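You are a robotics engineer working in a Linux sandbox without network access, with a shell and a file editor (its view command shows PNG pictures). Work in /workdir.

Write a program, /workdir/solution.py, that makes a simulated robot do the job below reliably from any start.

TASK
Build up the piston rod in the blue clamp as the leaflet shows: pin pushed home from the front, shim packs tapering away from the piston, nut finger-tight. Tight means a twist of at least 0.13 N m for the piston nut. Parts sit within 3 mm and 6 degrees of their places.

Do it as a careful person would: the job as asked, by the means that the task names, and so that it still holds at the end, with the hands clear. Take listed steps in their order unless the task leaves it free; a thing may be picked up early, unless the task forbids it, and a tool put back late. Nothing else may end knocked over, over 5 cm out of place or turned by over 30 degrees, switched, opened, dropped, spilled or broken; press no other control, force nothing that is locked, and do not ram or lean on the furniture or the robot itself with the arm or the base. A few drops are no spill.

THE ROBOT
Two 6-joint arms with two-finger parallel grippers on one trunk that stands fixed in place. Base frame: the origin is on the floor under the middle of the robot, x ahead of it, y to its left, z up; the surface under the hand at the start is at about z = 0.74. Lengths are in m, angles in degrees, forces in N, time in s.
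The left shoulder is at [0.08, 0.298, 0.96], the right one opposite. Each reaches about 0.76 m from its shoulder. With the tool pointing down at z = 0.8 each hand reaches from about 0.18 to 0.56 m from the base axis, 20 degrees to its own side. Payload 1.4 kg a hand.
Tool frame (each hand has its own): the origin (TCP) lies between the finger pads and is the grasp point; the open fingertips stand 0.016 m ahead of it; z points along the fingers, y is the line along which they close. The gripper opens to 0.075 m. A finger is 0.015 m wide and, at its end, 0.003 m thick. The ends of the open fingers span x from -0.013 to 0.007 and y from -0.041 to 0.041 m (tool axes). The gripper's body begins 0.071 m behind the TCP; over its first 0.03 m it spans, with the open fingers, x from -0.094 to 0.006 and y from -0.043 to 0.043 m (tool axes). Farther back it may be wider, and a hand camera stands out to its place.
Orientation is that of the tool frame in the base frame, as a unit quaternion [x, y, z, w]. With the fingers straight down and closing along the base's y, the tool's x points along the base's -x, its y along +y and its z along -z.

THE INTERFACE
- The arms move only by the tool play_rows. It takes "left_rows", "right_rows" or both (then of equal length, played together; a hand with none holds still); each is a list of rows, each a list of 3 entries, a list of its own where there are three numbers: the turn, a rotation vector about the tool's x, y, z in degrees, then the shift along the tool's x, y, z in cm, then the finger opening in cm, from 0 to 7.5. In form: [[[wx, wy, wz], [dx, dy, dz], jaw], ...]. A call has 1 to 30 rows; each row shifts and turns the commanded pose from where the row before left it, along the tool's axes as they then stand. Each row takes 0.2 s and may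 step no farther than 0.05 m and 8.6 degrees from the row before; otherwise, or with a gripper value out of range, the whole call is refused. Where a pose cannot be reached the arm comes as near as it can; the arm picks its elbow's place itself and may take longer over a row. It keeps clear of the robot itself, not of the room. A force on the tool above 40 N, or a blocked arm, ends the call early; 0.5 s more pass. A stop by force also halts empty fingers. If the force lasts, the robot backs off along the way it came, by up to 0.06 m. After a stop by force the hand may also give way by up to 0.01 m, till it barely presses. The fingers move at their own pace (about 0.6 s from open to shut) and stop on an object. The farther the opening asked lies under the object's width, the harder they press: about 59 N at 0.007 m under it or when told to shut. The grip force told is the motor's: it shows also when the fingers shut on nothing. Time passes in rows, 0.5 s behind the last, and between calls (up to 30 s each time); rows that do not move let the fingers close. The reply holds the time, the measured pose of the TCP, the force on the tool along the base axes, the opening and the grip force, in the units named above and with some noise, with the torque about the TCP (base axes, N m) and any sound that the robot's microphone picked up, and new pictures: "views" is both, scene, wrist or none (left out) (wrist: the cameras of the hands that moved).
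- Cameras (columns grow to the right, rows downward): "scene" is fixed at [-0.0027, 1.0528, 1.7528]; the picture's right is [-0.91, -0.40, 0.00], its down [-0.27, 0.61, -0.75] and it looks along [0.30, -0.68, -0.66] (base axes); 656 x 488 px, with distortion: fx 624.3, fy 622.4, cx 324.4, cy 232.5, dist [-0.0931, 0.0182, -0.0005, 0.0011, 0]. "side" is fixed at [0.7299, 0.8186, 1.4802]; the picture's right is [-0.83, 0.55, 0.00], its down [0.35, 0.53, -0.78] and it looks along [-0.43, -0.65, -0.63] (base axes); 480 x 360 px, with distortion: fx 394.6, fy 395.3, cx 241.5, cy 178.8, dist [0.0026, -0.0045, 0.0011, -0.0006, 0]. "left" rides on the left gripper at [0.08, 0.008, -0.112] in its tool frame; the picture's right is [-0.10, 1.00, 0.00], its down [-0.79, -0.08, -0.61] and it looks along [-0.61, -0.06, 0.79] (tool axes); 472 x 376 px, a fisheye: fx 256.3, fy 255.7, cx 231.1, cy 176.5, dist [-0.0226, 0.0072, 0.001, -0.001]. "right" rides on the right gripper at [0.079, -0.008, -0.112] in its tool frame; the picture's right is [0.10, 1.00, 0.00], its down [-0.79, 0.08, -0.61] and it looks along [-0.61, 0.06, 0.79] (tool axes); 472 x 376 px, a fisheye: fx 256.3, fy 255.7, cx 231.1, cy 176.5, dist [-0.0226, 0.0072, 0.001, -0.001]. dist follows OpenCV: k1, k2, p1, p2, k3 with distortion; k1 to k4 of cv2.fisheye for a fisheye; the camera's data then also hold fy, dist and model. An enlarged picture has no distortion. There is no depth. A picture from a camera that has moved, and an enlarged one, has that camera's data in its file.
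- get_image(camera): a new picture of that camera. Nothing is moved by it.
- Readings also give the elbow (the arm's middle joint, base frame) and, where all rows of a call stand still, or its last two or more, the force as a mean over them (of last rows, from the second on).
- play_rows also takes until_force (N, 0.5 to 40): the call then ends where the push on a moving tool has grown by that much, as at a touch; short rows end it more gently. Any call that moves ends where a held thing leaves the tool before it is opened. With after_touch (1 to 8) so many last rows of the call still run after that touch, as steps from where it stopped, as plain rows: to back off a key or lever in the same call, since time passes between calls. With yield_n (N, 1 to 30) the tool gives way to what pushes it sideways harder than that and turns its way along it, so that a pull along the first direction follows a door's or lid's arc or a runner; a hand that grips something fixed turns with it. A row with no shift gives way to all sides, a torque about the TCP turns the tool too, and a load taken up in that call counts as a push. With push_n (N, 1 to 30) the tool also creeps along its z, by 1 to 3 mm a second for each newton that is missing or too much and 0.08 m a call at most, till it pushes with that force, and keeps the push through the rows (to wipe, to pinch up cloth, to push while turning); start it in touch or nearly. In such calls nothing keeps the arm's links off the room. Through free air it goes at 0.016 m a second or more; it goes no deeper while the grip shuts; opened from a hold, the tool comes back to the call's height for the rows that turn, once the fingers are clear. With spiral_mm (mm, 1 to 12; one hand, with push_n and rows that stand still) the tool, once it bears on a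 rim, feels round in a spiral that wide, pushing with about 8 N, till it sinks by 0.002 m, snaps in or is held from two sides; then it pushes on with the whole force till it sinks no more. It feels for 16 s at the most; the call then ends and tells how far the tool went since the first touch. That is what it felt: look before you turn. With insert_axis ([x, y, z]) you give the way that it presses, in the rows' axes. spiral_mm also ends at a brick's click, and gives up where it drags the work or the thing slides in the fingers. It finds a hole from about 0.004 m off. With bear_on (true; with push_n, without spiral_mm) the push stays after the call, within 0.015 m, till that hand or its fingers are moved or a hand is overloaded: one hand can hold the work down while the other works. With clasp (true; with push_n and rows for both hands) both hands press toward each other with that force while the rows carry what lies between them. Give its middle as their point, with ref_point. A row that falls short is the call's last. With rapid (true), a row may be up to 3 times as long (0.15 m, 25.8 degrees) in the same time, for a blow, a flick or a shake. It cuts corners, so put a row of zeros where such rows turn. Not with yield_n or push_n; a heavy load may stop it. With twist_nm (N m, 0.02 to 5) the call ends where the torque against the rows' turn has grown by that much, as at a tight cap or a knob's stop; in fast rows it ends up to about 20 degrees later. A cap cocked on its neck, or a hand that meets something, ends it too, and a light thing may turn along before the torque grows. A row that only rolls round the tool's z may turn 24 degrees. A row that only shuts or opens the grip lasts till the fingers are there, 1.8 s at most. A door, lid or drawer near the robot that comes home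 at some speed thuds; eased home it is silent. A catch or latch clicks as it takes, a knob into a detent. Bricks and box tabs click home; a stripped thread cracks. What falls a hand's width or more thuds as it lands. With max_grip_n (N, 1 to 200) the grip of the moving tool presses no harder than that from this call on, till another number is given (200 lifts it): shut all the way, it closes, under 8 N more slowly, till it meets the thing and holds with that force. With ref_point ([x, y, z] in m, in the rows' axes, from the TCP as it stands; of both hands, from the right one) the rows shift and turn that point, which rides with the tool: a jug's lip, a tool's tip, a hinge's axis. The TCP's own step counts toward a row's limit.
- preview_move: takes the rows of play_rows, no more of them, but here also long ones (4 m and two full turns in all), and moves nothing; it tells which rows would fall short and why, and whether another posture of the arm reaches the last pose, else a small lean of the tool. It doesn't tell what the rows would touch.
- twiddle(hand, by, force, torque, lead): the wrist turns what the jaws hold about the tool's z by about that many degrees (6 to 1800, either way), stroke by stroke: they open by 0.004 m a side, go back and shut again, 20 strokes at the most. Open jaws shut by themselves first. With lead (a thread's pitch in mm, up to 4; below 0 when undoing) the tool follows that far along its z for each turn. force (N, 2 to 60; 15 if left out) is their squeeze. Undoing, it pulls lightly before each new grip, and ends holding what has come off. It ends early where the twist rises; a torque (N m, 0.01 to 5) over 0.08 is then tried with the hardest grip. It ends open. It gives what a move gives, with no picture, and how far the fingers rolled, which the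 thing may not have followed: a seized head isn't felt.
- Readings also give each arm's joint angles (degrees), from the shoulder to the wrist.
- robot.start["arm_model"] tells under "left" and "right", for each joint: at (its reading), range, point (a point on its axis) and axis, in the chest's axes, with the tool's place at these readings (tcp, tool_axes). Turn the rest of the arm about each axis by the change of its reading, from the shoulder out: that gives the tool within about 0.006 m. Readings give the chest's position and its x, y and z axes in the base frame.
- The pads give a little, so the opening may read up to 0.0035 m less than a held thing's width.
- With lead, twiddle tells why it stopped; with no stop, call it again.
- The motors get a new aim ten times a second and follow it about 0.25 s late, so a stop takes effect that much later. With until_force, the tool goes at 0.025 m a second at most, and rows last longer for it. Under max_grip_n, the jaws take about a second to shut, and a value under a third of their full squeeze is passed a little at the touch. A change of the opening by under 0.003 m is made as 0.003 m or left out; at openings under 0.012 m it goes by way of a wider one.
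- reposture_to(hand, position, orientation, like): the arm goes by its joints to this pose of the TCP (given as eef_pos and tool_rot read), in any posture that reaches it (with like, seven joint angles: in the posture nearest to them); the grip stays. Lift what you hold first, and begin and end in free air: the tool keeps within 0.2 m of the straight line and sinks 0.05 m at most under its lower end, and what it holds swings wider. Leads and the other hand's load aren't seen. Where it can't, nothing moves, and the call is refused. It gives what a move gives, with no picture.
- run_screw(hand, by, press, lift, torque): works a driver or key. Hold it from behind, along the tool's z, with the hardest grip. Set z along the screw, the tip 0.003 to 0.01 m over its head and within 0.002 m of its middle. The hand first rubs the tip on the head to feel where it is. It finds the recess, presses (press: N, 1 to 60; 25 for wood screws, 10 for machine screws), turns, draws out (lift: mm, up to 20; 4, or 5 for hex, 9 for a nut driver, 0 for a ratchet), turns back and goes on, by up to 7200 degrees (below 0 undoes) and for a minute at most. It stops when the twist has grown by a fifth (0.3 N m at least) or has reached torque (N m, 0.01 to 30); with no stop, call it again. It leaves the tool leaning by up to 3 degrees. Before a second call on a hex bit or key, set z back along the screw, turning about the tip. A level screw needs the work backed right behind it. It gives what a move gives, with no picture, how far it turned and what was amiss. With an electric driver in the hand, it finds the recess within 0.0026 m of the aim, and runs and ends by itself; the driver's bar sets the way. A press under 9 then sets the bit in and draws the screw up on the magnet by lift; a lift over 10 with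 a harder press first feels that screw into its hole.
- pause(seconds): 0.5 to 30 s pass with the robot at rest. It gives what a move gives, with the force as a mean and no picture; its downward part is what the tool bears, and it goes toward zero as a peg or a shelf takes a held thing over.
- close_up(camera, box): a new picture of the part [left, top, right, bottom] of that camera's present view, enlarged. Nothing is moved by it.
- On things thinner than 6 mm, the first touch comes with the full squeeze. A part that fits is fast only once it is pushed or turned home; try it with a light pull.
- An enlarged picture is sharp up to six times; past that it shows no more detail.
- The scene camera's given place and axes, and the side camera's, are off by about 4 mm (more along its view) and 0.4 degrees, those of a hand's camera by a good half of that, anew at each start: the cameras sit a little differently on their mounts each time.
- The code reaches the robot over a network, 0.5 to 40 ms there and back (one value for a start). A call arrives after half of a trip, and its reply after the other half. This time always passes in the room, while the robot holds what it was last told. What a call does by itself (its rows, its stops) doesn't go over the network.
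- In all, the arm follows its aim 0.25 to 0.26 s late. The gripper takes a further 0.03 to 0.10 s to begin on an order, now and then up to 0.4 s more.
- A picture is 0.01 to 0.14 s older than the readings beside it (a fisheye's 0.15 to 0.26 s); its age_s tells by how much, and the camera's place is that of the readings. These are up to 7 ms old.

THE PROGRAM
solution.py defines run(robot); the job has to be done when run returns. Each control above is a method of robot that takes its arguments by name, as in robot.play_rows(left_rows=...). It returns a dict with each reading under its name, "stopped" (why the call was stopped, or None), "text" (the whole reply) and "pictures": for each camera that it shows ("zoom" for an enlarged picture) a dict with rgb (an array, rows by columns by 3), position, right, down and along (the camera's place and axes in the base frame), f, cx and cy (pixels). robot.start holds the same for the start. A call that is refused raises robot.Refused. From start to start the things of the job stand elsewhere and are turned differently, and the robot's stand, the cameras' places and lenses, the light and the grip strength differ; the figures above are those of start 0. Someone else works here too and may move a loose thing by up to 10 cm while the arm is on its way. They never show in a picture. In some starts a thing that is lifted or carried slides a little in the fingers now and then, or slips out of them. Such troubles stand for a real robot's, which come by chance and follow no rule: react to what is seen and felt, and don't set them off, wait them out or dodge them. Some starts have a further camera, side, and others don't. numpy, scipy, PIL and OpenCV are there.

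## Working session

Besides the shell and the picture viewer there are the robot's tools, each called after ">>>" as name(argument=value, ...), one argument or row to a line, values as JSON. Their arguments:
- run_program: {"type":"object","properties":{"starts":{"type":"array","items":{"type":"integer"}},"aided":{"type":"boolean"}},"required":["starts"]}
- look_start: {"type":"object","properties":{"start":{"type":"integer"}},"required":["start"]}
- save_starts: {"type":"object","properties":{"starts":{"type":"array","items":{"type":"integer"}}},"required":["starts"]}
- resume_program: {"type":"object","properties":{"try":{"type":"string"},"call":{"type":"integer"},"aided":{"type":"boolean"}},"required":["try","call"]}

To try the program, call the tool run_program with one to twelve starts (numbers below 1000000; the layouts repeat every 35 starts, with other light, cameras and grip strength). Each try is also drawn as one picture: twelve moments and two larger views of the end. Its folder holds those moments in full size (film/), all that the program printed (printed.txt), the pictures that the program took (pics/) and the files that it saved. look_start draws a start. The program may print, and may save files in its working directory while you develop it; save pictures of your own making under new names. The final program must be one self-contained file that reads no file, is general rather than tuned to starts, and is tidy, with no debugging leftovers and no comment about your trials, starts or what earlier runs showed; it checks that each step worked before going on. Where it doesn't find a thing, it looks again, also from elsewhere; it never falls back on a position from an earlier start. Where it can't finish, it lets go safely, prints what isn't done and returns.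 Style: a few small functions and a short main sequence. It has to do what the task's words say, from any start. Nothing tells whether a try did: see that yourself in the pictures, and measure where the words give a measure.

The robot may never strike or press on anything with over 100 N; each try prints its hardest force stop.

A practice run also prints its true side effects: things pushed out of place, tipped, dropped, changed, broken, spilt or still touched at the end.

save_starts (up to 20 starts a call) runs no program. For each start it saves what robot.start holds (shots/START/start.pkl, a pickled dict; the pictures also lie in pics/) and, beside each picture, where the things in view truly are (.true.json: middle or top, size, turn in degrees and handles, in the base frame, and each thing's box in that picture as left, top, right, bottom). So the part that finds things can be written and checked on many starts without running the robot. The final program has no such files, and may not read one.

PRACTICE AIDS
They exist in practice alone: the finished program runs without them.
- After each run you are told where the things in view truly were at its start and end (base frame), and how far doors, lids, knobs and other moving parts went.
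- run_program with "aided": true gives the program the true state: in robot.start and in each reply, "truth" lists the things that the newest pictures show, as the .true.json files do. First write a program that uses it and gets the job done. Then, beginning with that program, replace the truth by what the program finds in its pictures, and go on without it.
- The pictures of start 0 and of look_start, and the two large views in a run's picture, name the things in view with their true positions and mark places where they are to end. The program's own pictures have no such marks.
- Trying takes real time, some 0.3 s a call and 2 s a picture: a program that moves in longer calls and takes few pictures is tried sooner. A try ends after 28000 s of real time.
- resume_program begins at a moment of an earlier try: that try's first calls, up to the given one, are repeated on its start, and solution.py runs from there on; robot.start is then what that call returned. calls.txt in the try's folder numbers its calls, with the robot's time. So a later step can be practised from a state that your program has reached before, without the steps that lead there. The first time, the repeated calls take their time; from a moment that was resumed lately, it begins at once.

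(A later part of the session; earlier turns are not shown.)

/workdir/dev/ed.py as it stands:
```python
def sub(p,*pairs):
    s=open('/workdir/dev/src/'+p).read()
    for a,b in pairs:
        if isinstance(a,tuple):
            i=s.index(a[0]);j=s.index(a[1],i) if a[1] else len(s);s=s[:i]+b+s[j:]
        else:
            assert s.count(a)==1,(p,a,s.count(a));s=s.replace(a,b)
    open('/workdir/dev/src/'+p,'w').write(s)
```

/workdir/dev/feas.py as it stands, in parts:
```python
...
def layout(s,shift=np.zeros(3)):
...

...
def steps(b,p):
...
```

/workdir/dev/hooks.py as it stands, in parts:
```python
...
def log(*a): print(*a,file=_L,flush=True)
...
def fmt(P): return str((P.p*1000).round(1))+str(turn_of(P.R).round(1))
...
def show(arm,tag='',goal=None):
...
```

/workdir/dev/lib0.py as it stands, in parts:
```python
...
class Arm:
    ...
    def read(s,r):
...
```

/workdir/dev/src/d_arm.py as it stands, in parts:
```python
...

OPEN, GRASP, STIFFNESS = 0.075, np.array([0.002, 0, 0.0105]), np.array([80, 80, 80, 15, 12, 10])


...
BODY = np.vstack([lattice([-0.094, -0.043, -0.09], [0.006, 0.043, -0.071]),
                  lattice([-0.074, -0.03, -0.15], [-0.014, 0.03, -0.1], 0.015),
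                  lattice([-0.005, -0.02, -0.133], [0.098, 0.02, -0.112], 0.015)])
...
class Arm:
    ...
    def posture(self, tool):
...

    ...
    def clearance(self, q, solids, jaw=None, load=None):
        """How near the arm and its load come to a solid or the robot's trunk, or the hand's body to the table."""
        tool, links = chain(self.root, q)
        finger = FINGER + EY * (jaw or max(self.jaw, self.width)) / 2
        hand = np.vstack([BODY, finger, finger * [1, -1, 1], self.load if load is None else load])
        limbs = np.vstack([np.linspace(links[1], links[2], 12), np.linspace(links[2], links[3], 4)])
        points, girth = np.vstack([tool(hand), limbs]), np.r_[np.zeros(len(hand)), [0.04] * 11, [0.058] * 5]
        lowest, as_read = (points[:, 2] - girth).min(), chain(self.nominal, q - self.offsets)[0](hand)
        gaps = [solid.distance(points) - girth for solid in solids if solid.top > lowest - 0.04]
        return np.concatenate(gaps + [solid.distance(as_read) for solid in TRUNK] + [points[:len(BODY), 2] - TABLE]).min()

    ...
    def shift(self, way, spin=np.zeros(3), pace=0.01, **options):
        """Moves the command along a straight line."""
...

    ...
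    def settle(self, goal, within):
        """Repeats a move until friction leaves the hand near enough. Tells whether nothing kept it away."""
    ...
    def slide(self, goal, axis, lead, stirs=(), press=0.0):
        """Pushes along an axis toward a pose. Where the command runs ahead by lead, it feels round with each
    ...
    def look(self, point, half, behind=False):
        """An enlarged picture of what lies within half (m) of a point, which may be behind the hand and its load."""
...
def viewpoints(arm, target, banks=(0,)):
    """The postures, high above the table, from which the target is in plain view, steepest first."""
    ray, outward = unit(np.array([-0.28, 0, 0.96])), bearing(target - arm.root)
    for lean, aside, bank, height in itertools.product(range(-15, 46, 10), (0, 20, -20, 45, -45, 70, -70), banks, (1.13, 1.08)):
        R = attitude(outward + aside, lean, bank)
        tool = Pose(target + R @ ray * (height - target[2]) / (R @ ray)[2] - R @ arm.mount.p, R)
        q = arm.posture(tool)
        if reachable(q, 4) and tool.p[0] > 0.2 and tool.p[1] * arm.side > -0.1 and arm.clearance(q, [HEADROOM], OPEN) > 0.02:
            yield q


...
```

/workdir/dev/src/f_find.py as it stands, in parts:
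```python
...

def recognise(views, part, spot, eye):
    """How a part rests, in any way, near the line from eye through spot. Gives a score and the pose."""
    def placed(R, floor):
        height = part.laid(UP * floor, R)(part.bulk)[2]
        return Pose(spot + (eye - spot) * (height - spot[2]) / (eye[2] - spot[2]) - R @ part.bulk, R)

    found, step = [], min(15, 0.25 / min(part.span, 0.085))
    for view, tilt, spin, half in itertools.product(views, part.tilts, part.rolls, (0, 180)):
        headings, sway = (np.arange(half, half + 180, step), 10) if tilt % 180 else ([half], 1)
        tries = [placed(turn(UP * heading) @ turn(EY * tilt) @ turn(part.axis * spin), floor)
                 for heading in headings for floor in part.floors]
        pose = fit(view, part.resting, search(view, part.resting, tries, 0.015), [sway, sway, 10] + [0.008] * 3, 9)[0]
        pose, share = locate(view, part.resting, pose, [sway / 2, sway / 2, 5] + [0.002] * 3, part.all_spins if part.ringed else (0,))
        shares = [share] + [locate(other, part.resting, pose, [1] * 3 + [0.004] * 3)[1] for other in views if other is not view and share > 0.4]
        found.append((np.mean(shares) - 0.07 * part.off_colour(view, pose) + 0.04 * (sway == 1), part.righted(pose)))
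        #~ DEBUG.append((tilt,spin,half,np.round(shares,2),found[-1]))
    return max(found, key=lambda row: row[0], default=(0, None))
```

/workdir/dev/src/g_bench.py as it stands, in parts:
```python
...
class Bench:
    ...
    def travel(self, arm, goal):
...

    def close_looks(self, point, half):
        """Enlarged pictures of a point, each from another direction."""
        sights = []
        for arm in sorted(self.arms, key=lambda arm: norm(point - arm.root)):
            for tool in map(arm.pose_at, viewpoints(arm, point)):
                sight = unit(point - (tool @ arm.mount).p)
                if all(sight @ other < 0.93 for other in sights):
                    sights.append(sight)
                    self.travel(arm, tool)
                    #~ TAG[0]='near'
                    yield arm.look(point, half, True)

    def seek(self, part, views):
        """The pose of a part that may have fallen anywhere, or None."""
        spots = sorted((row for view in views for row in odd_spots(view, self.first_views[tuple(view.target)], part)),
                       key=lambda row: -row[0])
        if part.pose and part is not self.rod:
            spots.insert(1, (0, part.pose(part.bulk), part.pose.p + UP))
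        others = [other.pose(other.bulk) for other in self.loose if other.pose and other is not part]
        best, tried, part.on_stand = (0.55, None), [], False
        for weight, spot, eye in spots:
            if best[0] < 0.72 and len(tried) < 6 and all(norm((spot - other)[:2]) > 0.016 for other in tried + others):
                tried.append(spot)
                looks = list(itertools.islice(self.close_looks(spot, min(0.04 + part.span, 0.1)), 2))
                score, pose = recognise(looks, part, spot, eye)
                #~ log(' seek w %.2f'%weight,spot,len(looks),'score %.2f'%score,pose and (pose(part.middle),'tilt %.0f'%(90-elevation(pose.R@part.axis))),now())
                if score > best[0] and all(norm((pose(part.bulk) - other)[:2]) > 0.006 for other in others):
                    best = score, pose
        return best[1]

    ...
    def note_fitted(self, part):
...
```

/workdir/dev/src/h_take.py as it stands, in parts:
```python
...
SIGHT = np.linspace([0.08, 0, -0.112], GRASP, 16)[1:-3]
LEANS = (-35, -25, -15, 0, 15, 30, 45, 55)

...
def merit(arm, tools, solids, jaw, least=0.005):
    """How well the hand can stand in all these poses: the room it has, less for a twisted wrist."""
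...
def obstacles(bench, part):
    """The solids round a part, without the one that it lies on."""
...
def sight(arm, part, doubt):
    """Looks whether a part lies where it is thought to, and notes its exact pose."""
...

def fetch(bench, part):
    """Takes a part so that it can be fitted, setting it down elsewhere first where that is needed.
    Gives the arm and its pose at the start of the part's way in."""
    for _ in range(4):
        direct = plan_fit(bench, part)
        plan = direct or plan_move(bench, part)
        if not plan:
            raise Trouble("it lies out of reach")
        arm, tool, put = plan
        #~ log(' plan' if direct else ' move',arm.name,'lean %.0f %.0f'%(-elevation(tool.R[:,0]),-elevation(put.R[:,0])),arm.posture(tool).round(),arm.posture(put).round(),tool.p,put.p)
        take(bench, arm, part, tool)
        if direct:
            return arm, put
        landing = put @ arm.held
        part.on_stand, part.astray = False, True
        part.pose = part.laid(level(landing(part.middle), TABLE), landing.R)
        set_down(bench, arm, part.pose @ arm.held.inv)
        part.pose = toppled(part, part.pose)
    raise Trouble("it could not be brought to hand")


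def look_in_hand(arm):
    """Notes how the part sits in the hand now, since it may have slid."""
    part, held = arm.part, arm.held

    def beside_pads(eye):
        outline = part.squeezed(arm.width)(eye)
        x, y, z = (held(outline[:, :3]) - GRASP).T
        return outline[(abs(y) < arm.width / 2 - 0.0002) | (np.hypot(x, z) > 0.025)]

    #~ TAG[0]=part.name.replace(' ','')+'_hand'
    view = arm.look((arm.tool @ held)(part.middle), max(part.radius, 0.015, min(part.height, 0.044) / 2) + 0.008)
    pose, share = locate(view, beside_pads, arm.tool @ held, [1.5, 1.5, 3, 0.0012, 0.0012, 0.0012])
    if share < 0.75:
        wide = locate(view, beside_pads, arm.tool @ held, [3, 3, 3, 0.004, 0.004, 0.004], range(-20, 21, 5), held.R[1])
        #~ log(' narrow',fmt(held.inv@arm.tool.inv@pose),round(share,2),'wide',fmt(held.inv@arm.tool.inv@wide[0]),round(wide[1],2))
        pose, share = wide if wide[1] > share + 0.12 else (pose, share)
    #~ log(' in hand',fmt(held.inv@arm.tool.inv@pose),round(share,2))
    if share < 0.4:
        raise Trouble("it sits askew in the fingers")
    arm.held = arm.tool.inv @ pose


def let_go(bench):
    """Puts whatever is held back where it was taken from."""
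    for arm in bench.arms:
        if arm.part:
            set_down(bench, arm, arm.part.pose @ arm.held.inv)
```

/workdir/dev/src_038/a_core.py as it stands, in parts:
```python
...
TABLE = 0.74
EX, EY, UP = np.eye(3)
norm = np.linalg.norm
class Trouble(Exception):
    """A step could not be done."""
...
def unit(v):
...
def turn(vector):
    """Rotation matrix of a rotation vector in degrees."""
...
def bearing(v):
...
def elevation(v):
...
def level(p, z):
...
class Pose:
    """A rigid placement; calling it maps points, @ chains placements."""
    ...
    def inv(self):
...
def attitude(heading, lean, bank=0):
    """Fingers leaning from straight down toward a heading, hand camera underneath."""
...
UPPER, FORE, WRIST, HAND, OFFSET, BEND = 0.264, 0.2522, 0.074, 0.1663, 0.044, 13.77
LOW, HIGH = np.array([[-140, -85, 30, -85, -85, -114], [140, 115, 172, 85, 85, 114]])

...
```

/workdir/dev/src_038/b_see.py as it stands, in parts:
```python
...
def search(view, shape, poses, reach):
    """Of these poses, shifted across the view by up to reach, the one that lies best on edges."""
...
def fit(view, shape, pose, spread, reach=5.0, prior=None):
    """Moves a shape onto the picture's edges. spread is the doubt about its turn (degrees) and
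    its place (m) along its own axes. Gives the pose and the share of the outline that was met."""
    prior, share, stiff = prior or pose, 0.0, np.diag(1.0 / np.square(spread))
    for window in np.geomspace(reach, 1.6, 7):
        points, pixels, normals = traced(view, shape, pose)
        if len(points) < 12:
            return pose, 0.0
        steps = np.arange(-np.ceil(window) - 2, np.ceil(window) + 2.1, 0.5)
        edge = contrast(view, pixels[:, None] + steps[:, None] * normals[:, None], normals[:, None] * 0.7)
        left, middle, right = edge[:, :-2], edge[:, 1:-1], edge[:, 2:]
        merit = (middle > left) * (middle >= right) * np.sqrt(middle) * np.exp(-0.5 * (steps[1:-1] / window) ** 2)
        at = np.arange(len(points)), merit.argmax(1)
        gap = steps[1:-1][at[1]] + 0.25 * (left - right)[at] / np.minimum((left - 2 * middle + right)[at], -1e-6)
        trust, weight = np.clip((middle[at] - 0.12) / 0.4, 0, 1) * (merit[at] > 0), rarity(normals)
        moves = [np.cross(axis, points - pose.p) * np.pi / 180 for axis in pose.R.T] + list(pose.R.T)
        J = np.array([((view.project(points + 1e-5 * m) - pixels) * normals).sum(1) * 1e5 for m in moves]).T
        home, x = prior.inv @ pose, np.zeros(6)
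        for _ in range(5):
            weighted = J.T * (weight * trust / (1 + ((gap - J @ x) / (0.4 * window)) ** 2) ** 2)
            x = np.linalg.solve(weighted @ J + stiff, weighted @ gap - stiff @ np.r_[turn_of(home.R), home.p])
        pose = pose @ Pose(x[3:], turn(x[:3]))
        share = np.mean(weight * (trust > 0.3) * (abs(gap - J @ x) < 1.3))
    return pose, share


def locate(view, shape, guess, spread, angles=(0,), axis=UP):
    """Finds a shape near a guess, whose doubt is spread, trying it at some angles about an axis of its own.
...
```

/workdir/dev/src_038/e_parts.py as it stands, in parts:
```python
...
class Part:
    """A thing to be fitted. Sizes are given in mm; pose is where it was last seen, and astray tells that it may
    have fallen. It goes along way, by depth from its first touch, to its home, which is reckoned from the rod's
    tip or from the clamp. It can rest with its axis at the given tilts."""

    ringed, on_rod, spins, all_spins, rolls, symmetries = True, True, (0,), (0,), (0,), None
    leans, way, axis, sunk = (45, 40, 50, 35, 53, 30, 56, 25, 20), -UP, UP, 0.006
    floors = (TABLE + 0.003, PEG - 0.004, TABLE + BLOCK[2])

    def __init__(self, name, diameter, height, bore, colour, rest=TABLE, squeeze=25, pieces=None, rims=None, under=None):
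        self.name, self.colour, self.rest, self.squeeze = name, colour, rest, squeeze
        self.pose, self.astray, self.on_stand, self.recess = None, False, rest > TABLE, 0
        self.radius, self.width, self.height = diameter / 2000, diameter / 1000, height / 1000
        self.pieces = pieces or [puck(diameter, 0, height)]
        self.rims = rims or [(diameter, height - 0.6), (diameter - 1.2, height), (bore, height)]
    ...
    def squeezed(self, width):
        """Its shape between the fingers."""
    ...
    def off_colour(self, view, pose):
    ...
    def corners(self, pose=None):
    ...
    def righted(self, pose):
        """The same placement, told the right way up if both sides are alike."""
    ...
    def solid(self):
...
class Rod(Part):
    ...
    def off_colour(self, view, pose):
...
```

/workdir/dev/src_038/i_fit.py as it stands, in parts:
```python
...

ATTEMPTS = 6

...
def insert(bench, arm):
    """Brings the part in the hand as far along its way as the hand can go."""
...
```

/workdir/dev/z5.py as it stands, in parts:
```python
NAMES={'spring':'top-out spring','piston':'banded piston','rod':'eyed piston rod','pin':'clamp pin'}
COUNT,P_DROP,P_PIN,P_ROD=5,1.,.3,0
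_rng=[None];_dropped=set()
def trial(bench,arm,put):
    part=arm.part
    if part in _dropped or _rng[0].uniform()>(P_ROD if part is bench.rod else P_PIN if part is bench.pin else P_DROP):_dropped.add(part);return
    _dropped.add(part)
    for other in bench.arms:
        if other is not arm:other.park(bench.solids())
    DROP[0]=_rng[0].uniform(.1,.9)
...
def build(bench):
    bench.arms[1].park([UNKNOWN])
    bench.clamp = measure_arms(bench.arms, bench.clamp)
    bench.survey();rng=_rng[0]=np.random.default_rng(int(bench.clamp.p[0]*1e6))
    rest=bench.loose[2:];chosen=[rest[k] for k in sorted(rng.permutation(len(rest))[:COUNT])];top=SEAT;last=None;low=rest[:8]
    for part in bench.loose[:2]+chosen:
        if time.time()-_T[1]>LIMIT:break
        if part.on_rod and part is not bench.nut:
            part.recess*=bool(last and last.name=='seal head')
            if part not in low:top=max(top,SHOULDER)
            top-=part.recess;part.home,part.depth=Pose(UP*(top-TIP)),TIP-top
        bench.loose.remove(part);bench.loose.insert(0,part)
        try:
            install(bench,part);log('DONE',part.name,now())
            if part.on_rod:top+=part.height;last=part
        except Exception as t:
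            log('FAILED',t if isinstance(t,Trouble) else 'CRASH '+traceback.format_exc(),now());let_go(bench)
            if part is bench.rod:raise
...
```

View /workdir/tmp/a.jpg

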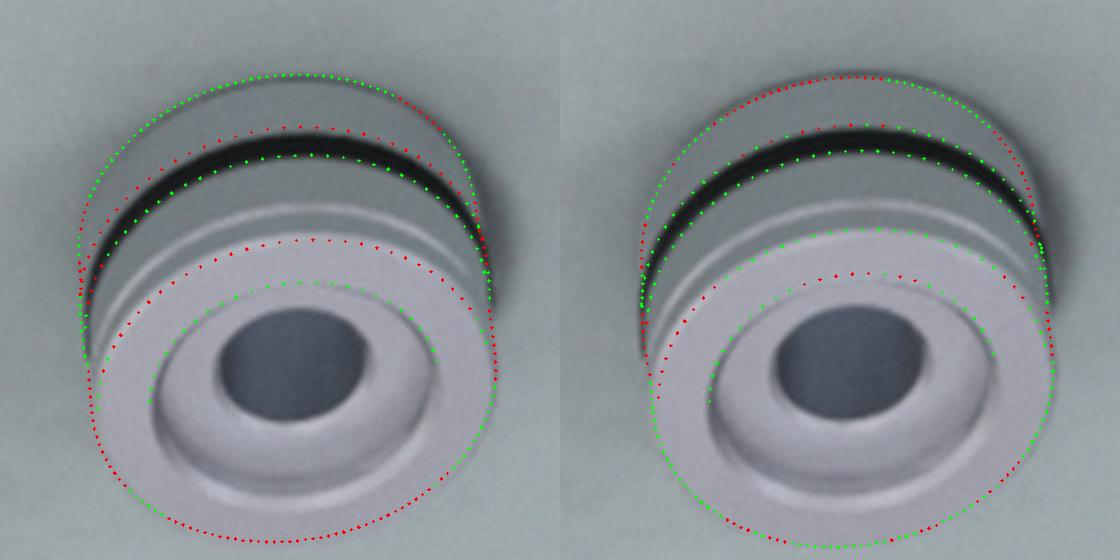

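```bash
cd /workdir/dev; python3 - <<'E'
from ed import sub
sub('a_core.py',('[[-140, -85, 30, -85','[[-140, -85, 47, -85'))
sub('d_arm.py',('[points[:len(BODY), 2] - TABLE]','[points[:len(BODY), 2] - TABLE - 0.003]'),
('''    ray, outward = unit(np.array([-0.28, 0, 0.96])), bearing(target - arm.root)
''','''    outward = bearing(target - arm.root)
'''),
('R @ ray * (height - target[2]) / (R @ ray)[2]','R @ GAZE * (height - target[2]) / (R @ GAZE)[2]'),
('''OPEN, GRASP, STIFFNESS = 0.075, np.array([0.002, 0, 0.0105]), np.array([80, 80, 80, 15, 12, 10])
''','''OPEN, GRASP, GAZE = 0.075, np.array([0.002, 0, 0.0105]), np.array([-0.28, 0, 0.96])
STIFFNESS = np.array([80, 80, 80, 15, 12, 10])
'''))
sub('h_take.py',('LEANS = (-35, -25, -15, 0, 15, 30, 45, 55)','LEANS = (-35, -25, -15, 0, 15, 30, 45, 52, 57)'))
sub('e_parts.py',('(45, 40, 50, 35, 53, 30, 56, 25, 20)','(45, 40, 50, 35, 52, 30, 56, 25, 20)'))
E
cat > /tmp/t.py <<'E'
import sys;sys.path.insert(0,'/workdir/dev')
from feas import *
for s in range(35):
    b=layout(s)
    for p in b.loose:
        r=[norm((p.pose.p-a.root)[:2]) for a in b.arms]
        if min(r)>.645:print(s,p.name,p.pose.p[:2].round(3),np.round(r,3),steps(b,p))
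E
python3 /tmp/t.py
```

```text
2 end cover [ 0.688 -0.028] [0.708 0.684] end cover:NONE(0.69,-0.03)
2 seal head [0.695 0.521] [0.672 1.038] seal head:NONE(0.69,0.52)
14 spring [0.747 0.213] [0.692 0.857] spring:NONE(0.75,0.21)
16 bump rubber [0.671 0.067] [0.654 0.713] bump rubber:NONE(0.67,0.07)
16 spring collar [0.785 0.348] [0.727 0.972] spring collar:NONE(0.79,0.35)
```

```bash
cd /workdir/runs; cat > /tmp/s.py <<'E'
import glob,re,collections,numpy as np
for f in sorted(glob.glob('0[23][0-9]_*/log.txt')):
    n=None;ev=[];c=0
    for l in open(f):
        m=re.match(r'== (.*) (\d) #',l)
        if m:n=m[1]
        if l.startswith(' grip #'):c+=1
        if 'left the tool' in l and 'injected' not in l:ev.append('OUT %s %s'%(n,re.search(r'#\d+',l)[0]+' r'+(re.search(r'row (\d+)',l) or [0,'?'])[1]))
        m=re.match(r' in hand \[(.*?)\]\[(.*?)\] ([\d.]+)',l)
        if m:
            p=np.array(m[1].split(),float);r=np.array(m[2].split(),float)
            if np.linalg.norm(p)>3 or np.linalg.norm(r[:2])>4:ev.append('slid %s %s %s %s'%(n,p,r,m[3]))
    if ev:print(f[:-8],c,ev)
E
python3 /tmp/s.py
```

```text
027_start0 0 ['OUT None #1270 r2', 'OUT None #1280 r2', 'OUT None #1344 r2', 'OUT None #1356 r2', 'OUT None #1372 r2']
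029_start10 3 ['OUT nut #452 r2']
029_start3 2 ['OUT pin #183 r5']
029_start7 3 ['slid pin [-2.1  0.3  5. ] [  0.3 -11.7   0.4] 0.92']
029_start8 3 ['OUT nut #481 r2']
029_start9 5 ['slid rod [-0.2 -3.   1.3] [ 1.2 -0.6  0.9] 0.67', 'slid pin [ 2.4 -3.   1.8] [0.2 0.4 0. ] 0.74', 'slid nut [ 3.1 -1.   0.5] [ 2.8 -0.4  1. ] 0.85', 'OUT nut #574 r2', 'OUT nut #590 r2']
032_start15 2 ['slid rod [-12.7   7.6   1.5] [ 6.1 10.   0.6] 0.79', 'slid rod [-4.2  2.6  0.2] [1.7 2.6 1.1] 0.77']
032_start20 5 ['slid rod [ 8.1 -5.  -5.4] [-3.  -4.8 -0.5] 0.86']
032_start22 2 ['slid rod [-9.9 -8.3  1.1] [-6.4  7.6  3. ] 0.63', 'slid rod [-4.   1.3 -3.6] [-4.5  4.6 -0.7] 0.52']
032_start4 2 ['slid rod [-3.6 -3.2  0.2] [-2.3  2.5  0.7] 0.83', 'slid rod [-4.6 -3.7  0.2] [-2.9  3.7  0.5] 0.76', 'slid rod [ 3.8  3.3 -1.5] [ 0.9 -0.5 -0.7] 0.74']
032_start9 5 ['slid rod [ 1.7 -2.9 -0.7] [-0.1  1.8 -1.2] 0.78']
035_start11 20 ['OUT piston #849 r4', 'slid piston [-0.2 -0.  -4.6] [-0.   0.6 -0.1] 0.94']
035_start12 19 ['OUT end cover #335 r5']
035_start17 11 ['slid rod [-4.7  1.3  0.2] [ 0.3  2.  -4.7] 0.82']
035_start19 19 ['slid spring [ 0.1  0.6 -2.2] [-5.4 -2.3 -0.1] 0.71', 'OUT spring collar #620 r12', 'OUT medium silver shims #1143 r7']
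035_start23 18 ['OUT nut #1181 r9']
036_start2 22 ['OUT pin #536 r1']
036_start20 30 ['slid pin [-4.6 -0.2 -6.1] [ 0.2 14.9 -1.3] 0.64', 'slid pin [0.4 2.4 1.9] [ 0.  -5.8  0.3] 0.23', 'slid pin [1.8 2.6 1.1] [-0.1 -6.8  0.8] 0.31', 'slid pin [ 3.6 -0.2 -9.1] [-0.5 14.7 -0.3] 0.84']
036_start28 33 ['OUT pin #910 r1']
036_start6 21 ['slid rod [ 1.8 -1.4 -3.1] [-0.7  0.2 -1. ] 0.82', 'OUT pin #625 r1']
037_start9 3 ['slid rod [-2.3 -0.5 -3.4] [-0.2  1.   2.9] 0.67']
038_start3 28 ['OUT piston #624 r7', 'OUT medium silver shims #936 r4', 'OUT small silver shims #1404 r1']
039_start35 21 ['OUT seal head #465 r3', 'OUT seal head #846 r1']
039_start38 19 ['slid rod [-2.6 -0.1 -1.6] [-0.2  1.6  2.5] 0.79', 'slid large blue shims [0.7 0.2 5.5] [0.  3.3 0.5] 0.59']
039_start39 22 ['OUT seal head #410 r6', 'OUT seal head #524 r4', 'OUT spring #771 r5', 'OUT spring #1062 r9']
039_start41 1 ['slid rod [-0.8  3.6  1. ] [-0.8 -0.3  2.9] 0.34']
```

```bash
cd /workdir/dev; python3 - <<'E'
from ed import sub
sub('h_take.py',
(('def look_in_hand(arm):','def let_go'),'''def look_in_hand(arm):
    """Notes how the part sits in the hand now, since it may have slid; a long one may have slid far."""
    def beside_pads(eye):
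        outline = part.squeezed(arm.width)(eye)
        x, y, z = (held(outline[:, :3]) - GRASP).T
        return outline[(abs(y) < arm.width / 2 - 0.0002) | (np.hypot(x, z) > 0.025)]

    part, found = arm.part, []
    for held in [arm.held @ Pose(UP * -slid) for slid in np.arange(0, part.height / 2, 0.016)]:
        #~ TAG[0]=part.name.replace(' ','')+'_hand'
        view = arm.look((arm.tool @ held)(part.middle), max(part.radius, 0.015, min(part.height, 0.044) / 2) + 0.008)
        pose, share = locate(view, beside_pads, arm.tool @ held, [1.5, 1.5, 3, 0.0012, 0.0012, 0.0012])
        if share < 0.75:
            wide = locate(view, beside_pads, arm.tool @ held, [3, 3, 3, 0.004, 0.004, 0.004], range(-20, 21, 5), held.R[1])
            #~ log(' narrow',fmt(held.inv@arm.tool.inv@pose),round(share,2),'wide',fmt(held.inv@arm.tool.inv@wide[0]),round(wide[1],2))
            pose, share = wide if wide[1] > share + 0.12 else (pose, share)
        #~ log(' in hand',fmt(arm.held.inv@arm.tool.inv@pose),round(share,2))
        found.append((share, arm.tool.inv @ pose))
        if share > 0.6:
            break
    share, held = max(found, key=lambda row: row[0])
    if share < 0.4:
        raise Trouble("it sits askew in the fingers")
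    arm.held = held


'''),
('''def fetch(bench, part):''','''def plan_drag(bench, part):
    """The arm, its pose on its side with the shut fingertips on top of a part, and the way to pull."""
    middle, solids = level(part.pose(part.bulk), part.corners()[:, 2].max() + 0.003), obstacles(bench, part)
    for beyond, lean, arm, roll, aside in itertools.product((0.7, 0, -0.6), (50, 56, 62, 67), bench.arms, (90, -90), (0, 30, -30)):
        out = unit(level(middle - arm.root, 0))
        R, way = attitude(bearing(out), lean) @ turn(UP * roll), turn(UP * aside) @ out * -0.07
        tool = Pose(middle + out * beyond * part.radius - R @ [0.001, 0, 0.016], R)
        track = level(middle, TABLE) + np.outer([0.5, 1], way)
        if (merit(arm, [tool, tool + UP * 0.04, tool + way], solids, 0.001) > 0
                and all(solid.distance(track).min() > part.radius + 0.003 for solid in solids)):
            return arm, tool, way
    raise Trouble("it lies out of reach")


def drag(bench, part):
    """Draws a part nearer that cannot be taken where it lies."""
    arm, tool, way = plan_drag(bench, part)
    #~ log(' drag',arm.name,arm.posture(tool).round(),tool.p,way)
    arm.jaw, before = 0, part.pose.p
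    bench.travel(arm, tool + UP * 0.04)
    if not sight(arm, part, 0.006):
        raise Trouble("it is no longer where it was")
    tool += part.pose.p - before
    arm.settle(tool + UP * 0.006, 0.0015)
    arm.slide(tool + UP * -0.01, -UP, 0.015, press=0.013)
    #~ show(arm,' pressed',tool)
    start = arm.tool.p
    arm.shift(way, pace=0.006)
    #~ show(arm,' dragged',tool+way)
    part.pose, part.astray = part.pose + level(arm.tool.p - start, 0), True
    arm.shift(UP * 0.05)


def fetch(bench, part):'''),
('''            raise Trouble("it lies out of reach")
        arm, tool, put = plan''','''            drag(bench, part)
            continue
        arm, tool, put = plan'''),
('setting it down elsewhere first where that is needed','moving it elsewhere first where that is needed'),
('for _ in range(4):\n        direct','for _ in range(5):\n        direct'))
sub('g_bench.py',
(('    def close_looks(self, point, half):','    def seek'),'''    def close_looks(self, point, half):
        """Enlarged pictures of a point from near by, each from another direction."""
        sights, solids = [], self.solids()
        for distance, lean, aside, arm in itertools.product((0.24, 0.32, 0.42), (35, 20, 5, -10), (0, 25, -25, 50, -50, 75, -75), self.arms):
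            R = attitude(bearing(point - arm.root) + aside, lean)
            gaze = R @ GAZE
            tool, ray = Pose(point - distance * gaze - R @ arm.mount.p, R), point - np.outer(np.arange(0.06, distance, 0.01), gaze)
            if (all(gaze @ other < 0.88 for other in sights) and all(solid.distance(ray).min() > 0.015 for solid in solids)
                    and merit(arm, [tool], solids, OPEN, 0.015) > 0):
                sights.append(gaze)
                arm.jaw = OPEN
                self.travel(arm, tool)
                #~ TAG[0]='near';log('  look',arm.name,distance,lean,aside)
                yield arm.look(point, half, True)

'''))
sub('f_find.py',
(('        shares = [share] +','    return max(found'),'''        fits = [(pose, share) if other is view or share < 0.4 else locate(other, part.resting, pose, [1] * 3 + [0.005] * 3) for other in views]
        score = np.mean([share for _, share in fits]) - 0.07 * part.off_colour(view, pose) + 0.04 * (sway == 1)
        middle = crossing(views, [pose(part.bulk) for pose, _ in fits])
        pose += middle - pose(part.bulk)
        found.append((score, part.righted(pose + UP * max(TABLE - part.corners(pose)[:, 2].min(), 0))))
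        #~ DEBUG.append((tilt,spin,half,np.round([s for _,s in fits],2),found[-1]))
'''),
('def recognise(views','''def crossing(views, points):
    """Where the lines of sight to these points, one for each view, come together."""
    rays = [unit(point - view.pose.p) for view, point in zip(views, points)]
    across = [np.eye(3) - 0.98 * np.outer(ray, ray) for ray in rays]
    return np.linalg.solve(sum(across), sum(a @ point for a, point in zip(across, points)))


def recognise(views'''))
sub('i_fit.py',('ATTEMPTS = 6','ATTEMPTS = 10'))
E
cat > /tmp/t.py <<'E'
import sys;sys.path.insert(0,'/workdir/dev')
from feas import *
for s in (2,14,16):
    b=layout(s,np.array([-.004,0,0]))
    for p in list(b.loose):
        r=[norm((p.pose.p-a.root)[:2]) for a in b.arms]
        if min(r)>.64:
            print(s,p.name,p.pose.p[:2].round(3),np.round(r,3),steps(b,p))
            try:
                a,t,w=plan_drag(b,p);print('   ',a.name,a.posture(t).round(),90+elevation(t.R[:,2]),t.p,w);p.pose+=w;print('   ',steps(b,p))
            except Trouble as e:print(e)
        b.note_fitted(p)
E
python3 /tmp/t.py
```

```text
2 end cover [ 0.684 -0.028] [0.705 0.681] end cover:NONE(0.68,-0.03)
    right [19. 75. 54.  1.  4. 87.] 50.0 [ 0.6879 -0.0274  0.7653] [-0.0642 -0.028  -0.    ]
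    l50
2 seal head [0.691 0.521] [0.669 1.035] l50
    left [15. 70. 63. -3.  4. 87.] 49.99999999999999 [0.693  0.5206 0.7753] [-0.0661 -0.0231 -0.    ]
    l
14 spring [0.743 0.213] [0.689 0.854] spring:NONE(0.74,0.21)
    left [-12.  72.  55.   2.   4.  87.] 49.99999999999999 [0.7387 0.2125 0.7833] [-0.0694  0.0088 -0.    ]
    l
16 bump rubber [0.667 0.067] [0.65  0.709] [bump rubber l52>45]l
it lies out of reach
16 spring collar [0.781 0.348] [0.723 0.969] spring collar:NONE(0.78,0.35)
    left [ -1.  81.  53. -16.   4.  88.] 61.999999999999986 [0.767  0.3461 0.7595] [-0.0698 -0.0046 -0.    ]
    l
```

```bash
cd /workdir/dev; python3 - <<'E'
from ed import sub
sub('g_bench.py',('all(solid.distance(ray).min() > 0.015 for solid in solids)','all(solid.distance(ray).min() > 0.015 for solid in solids if solid.top < 1)'))
s=open('z5.py').read()
s=s.replace("""    part=arm.part
""","""    part=arm.part
    if part is bench.rod and SLIDE[0]:
        put.p[2]-=SLIDE[0];arm.held=arm.held@Pose(UP*SLIDE[0]);part.core=UP*.066;log(' SLIDE',SLIDE[0]);SLIDE[0]=0
""")
s=s.replace("_rng=[None];","SLIDE=[0];_rng=[None];")
s=s.replace("chosen=[rest[k] for k in sorted(rng.permutation(len(rest))[:COUNT])];","""far=[k for k,p in enumerate(rest) if p.pose and min(norm((p.pose.p-a.root)[:2]) for a in bench.arms)>.64];chosen=[rest[k] for k in sorted(set(list(rng.permutation(len(rest))[:COUNT-len(far)])+far))]
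    if rng.uniform()<P_SLIDE:SLIDE[0]=rng.uniform(.012,.045);bench.rod.core=UP*(.066+SLIDE[0])
    """)
s=s.replace("COUNT,P_DROP,P_PIN,P_ROD=5,1.,.3,0","COUNT,P_DROP,P_PIN,P_ROD,P_SLIDE=5,1.,.3,0,.6")
open('z5.py','w').write(s)
E
python3 build.py z5.py
```

```text
(no output)
```

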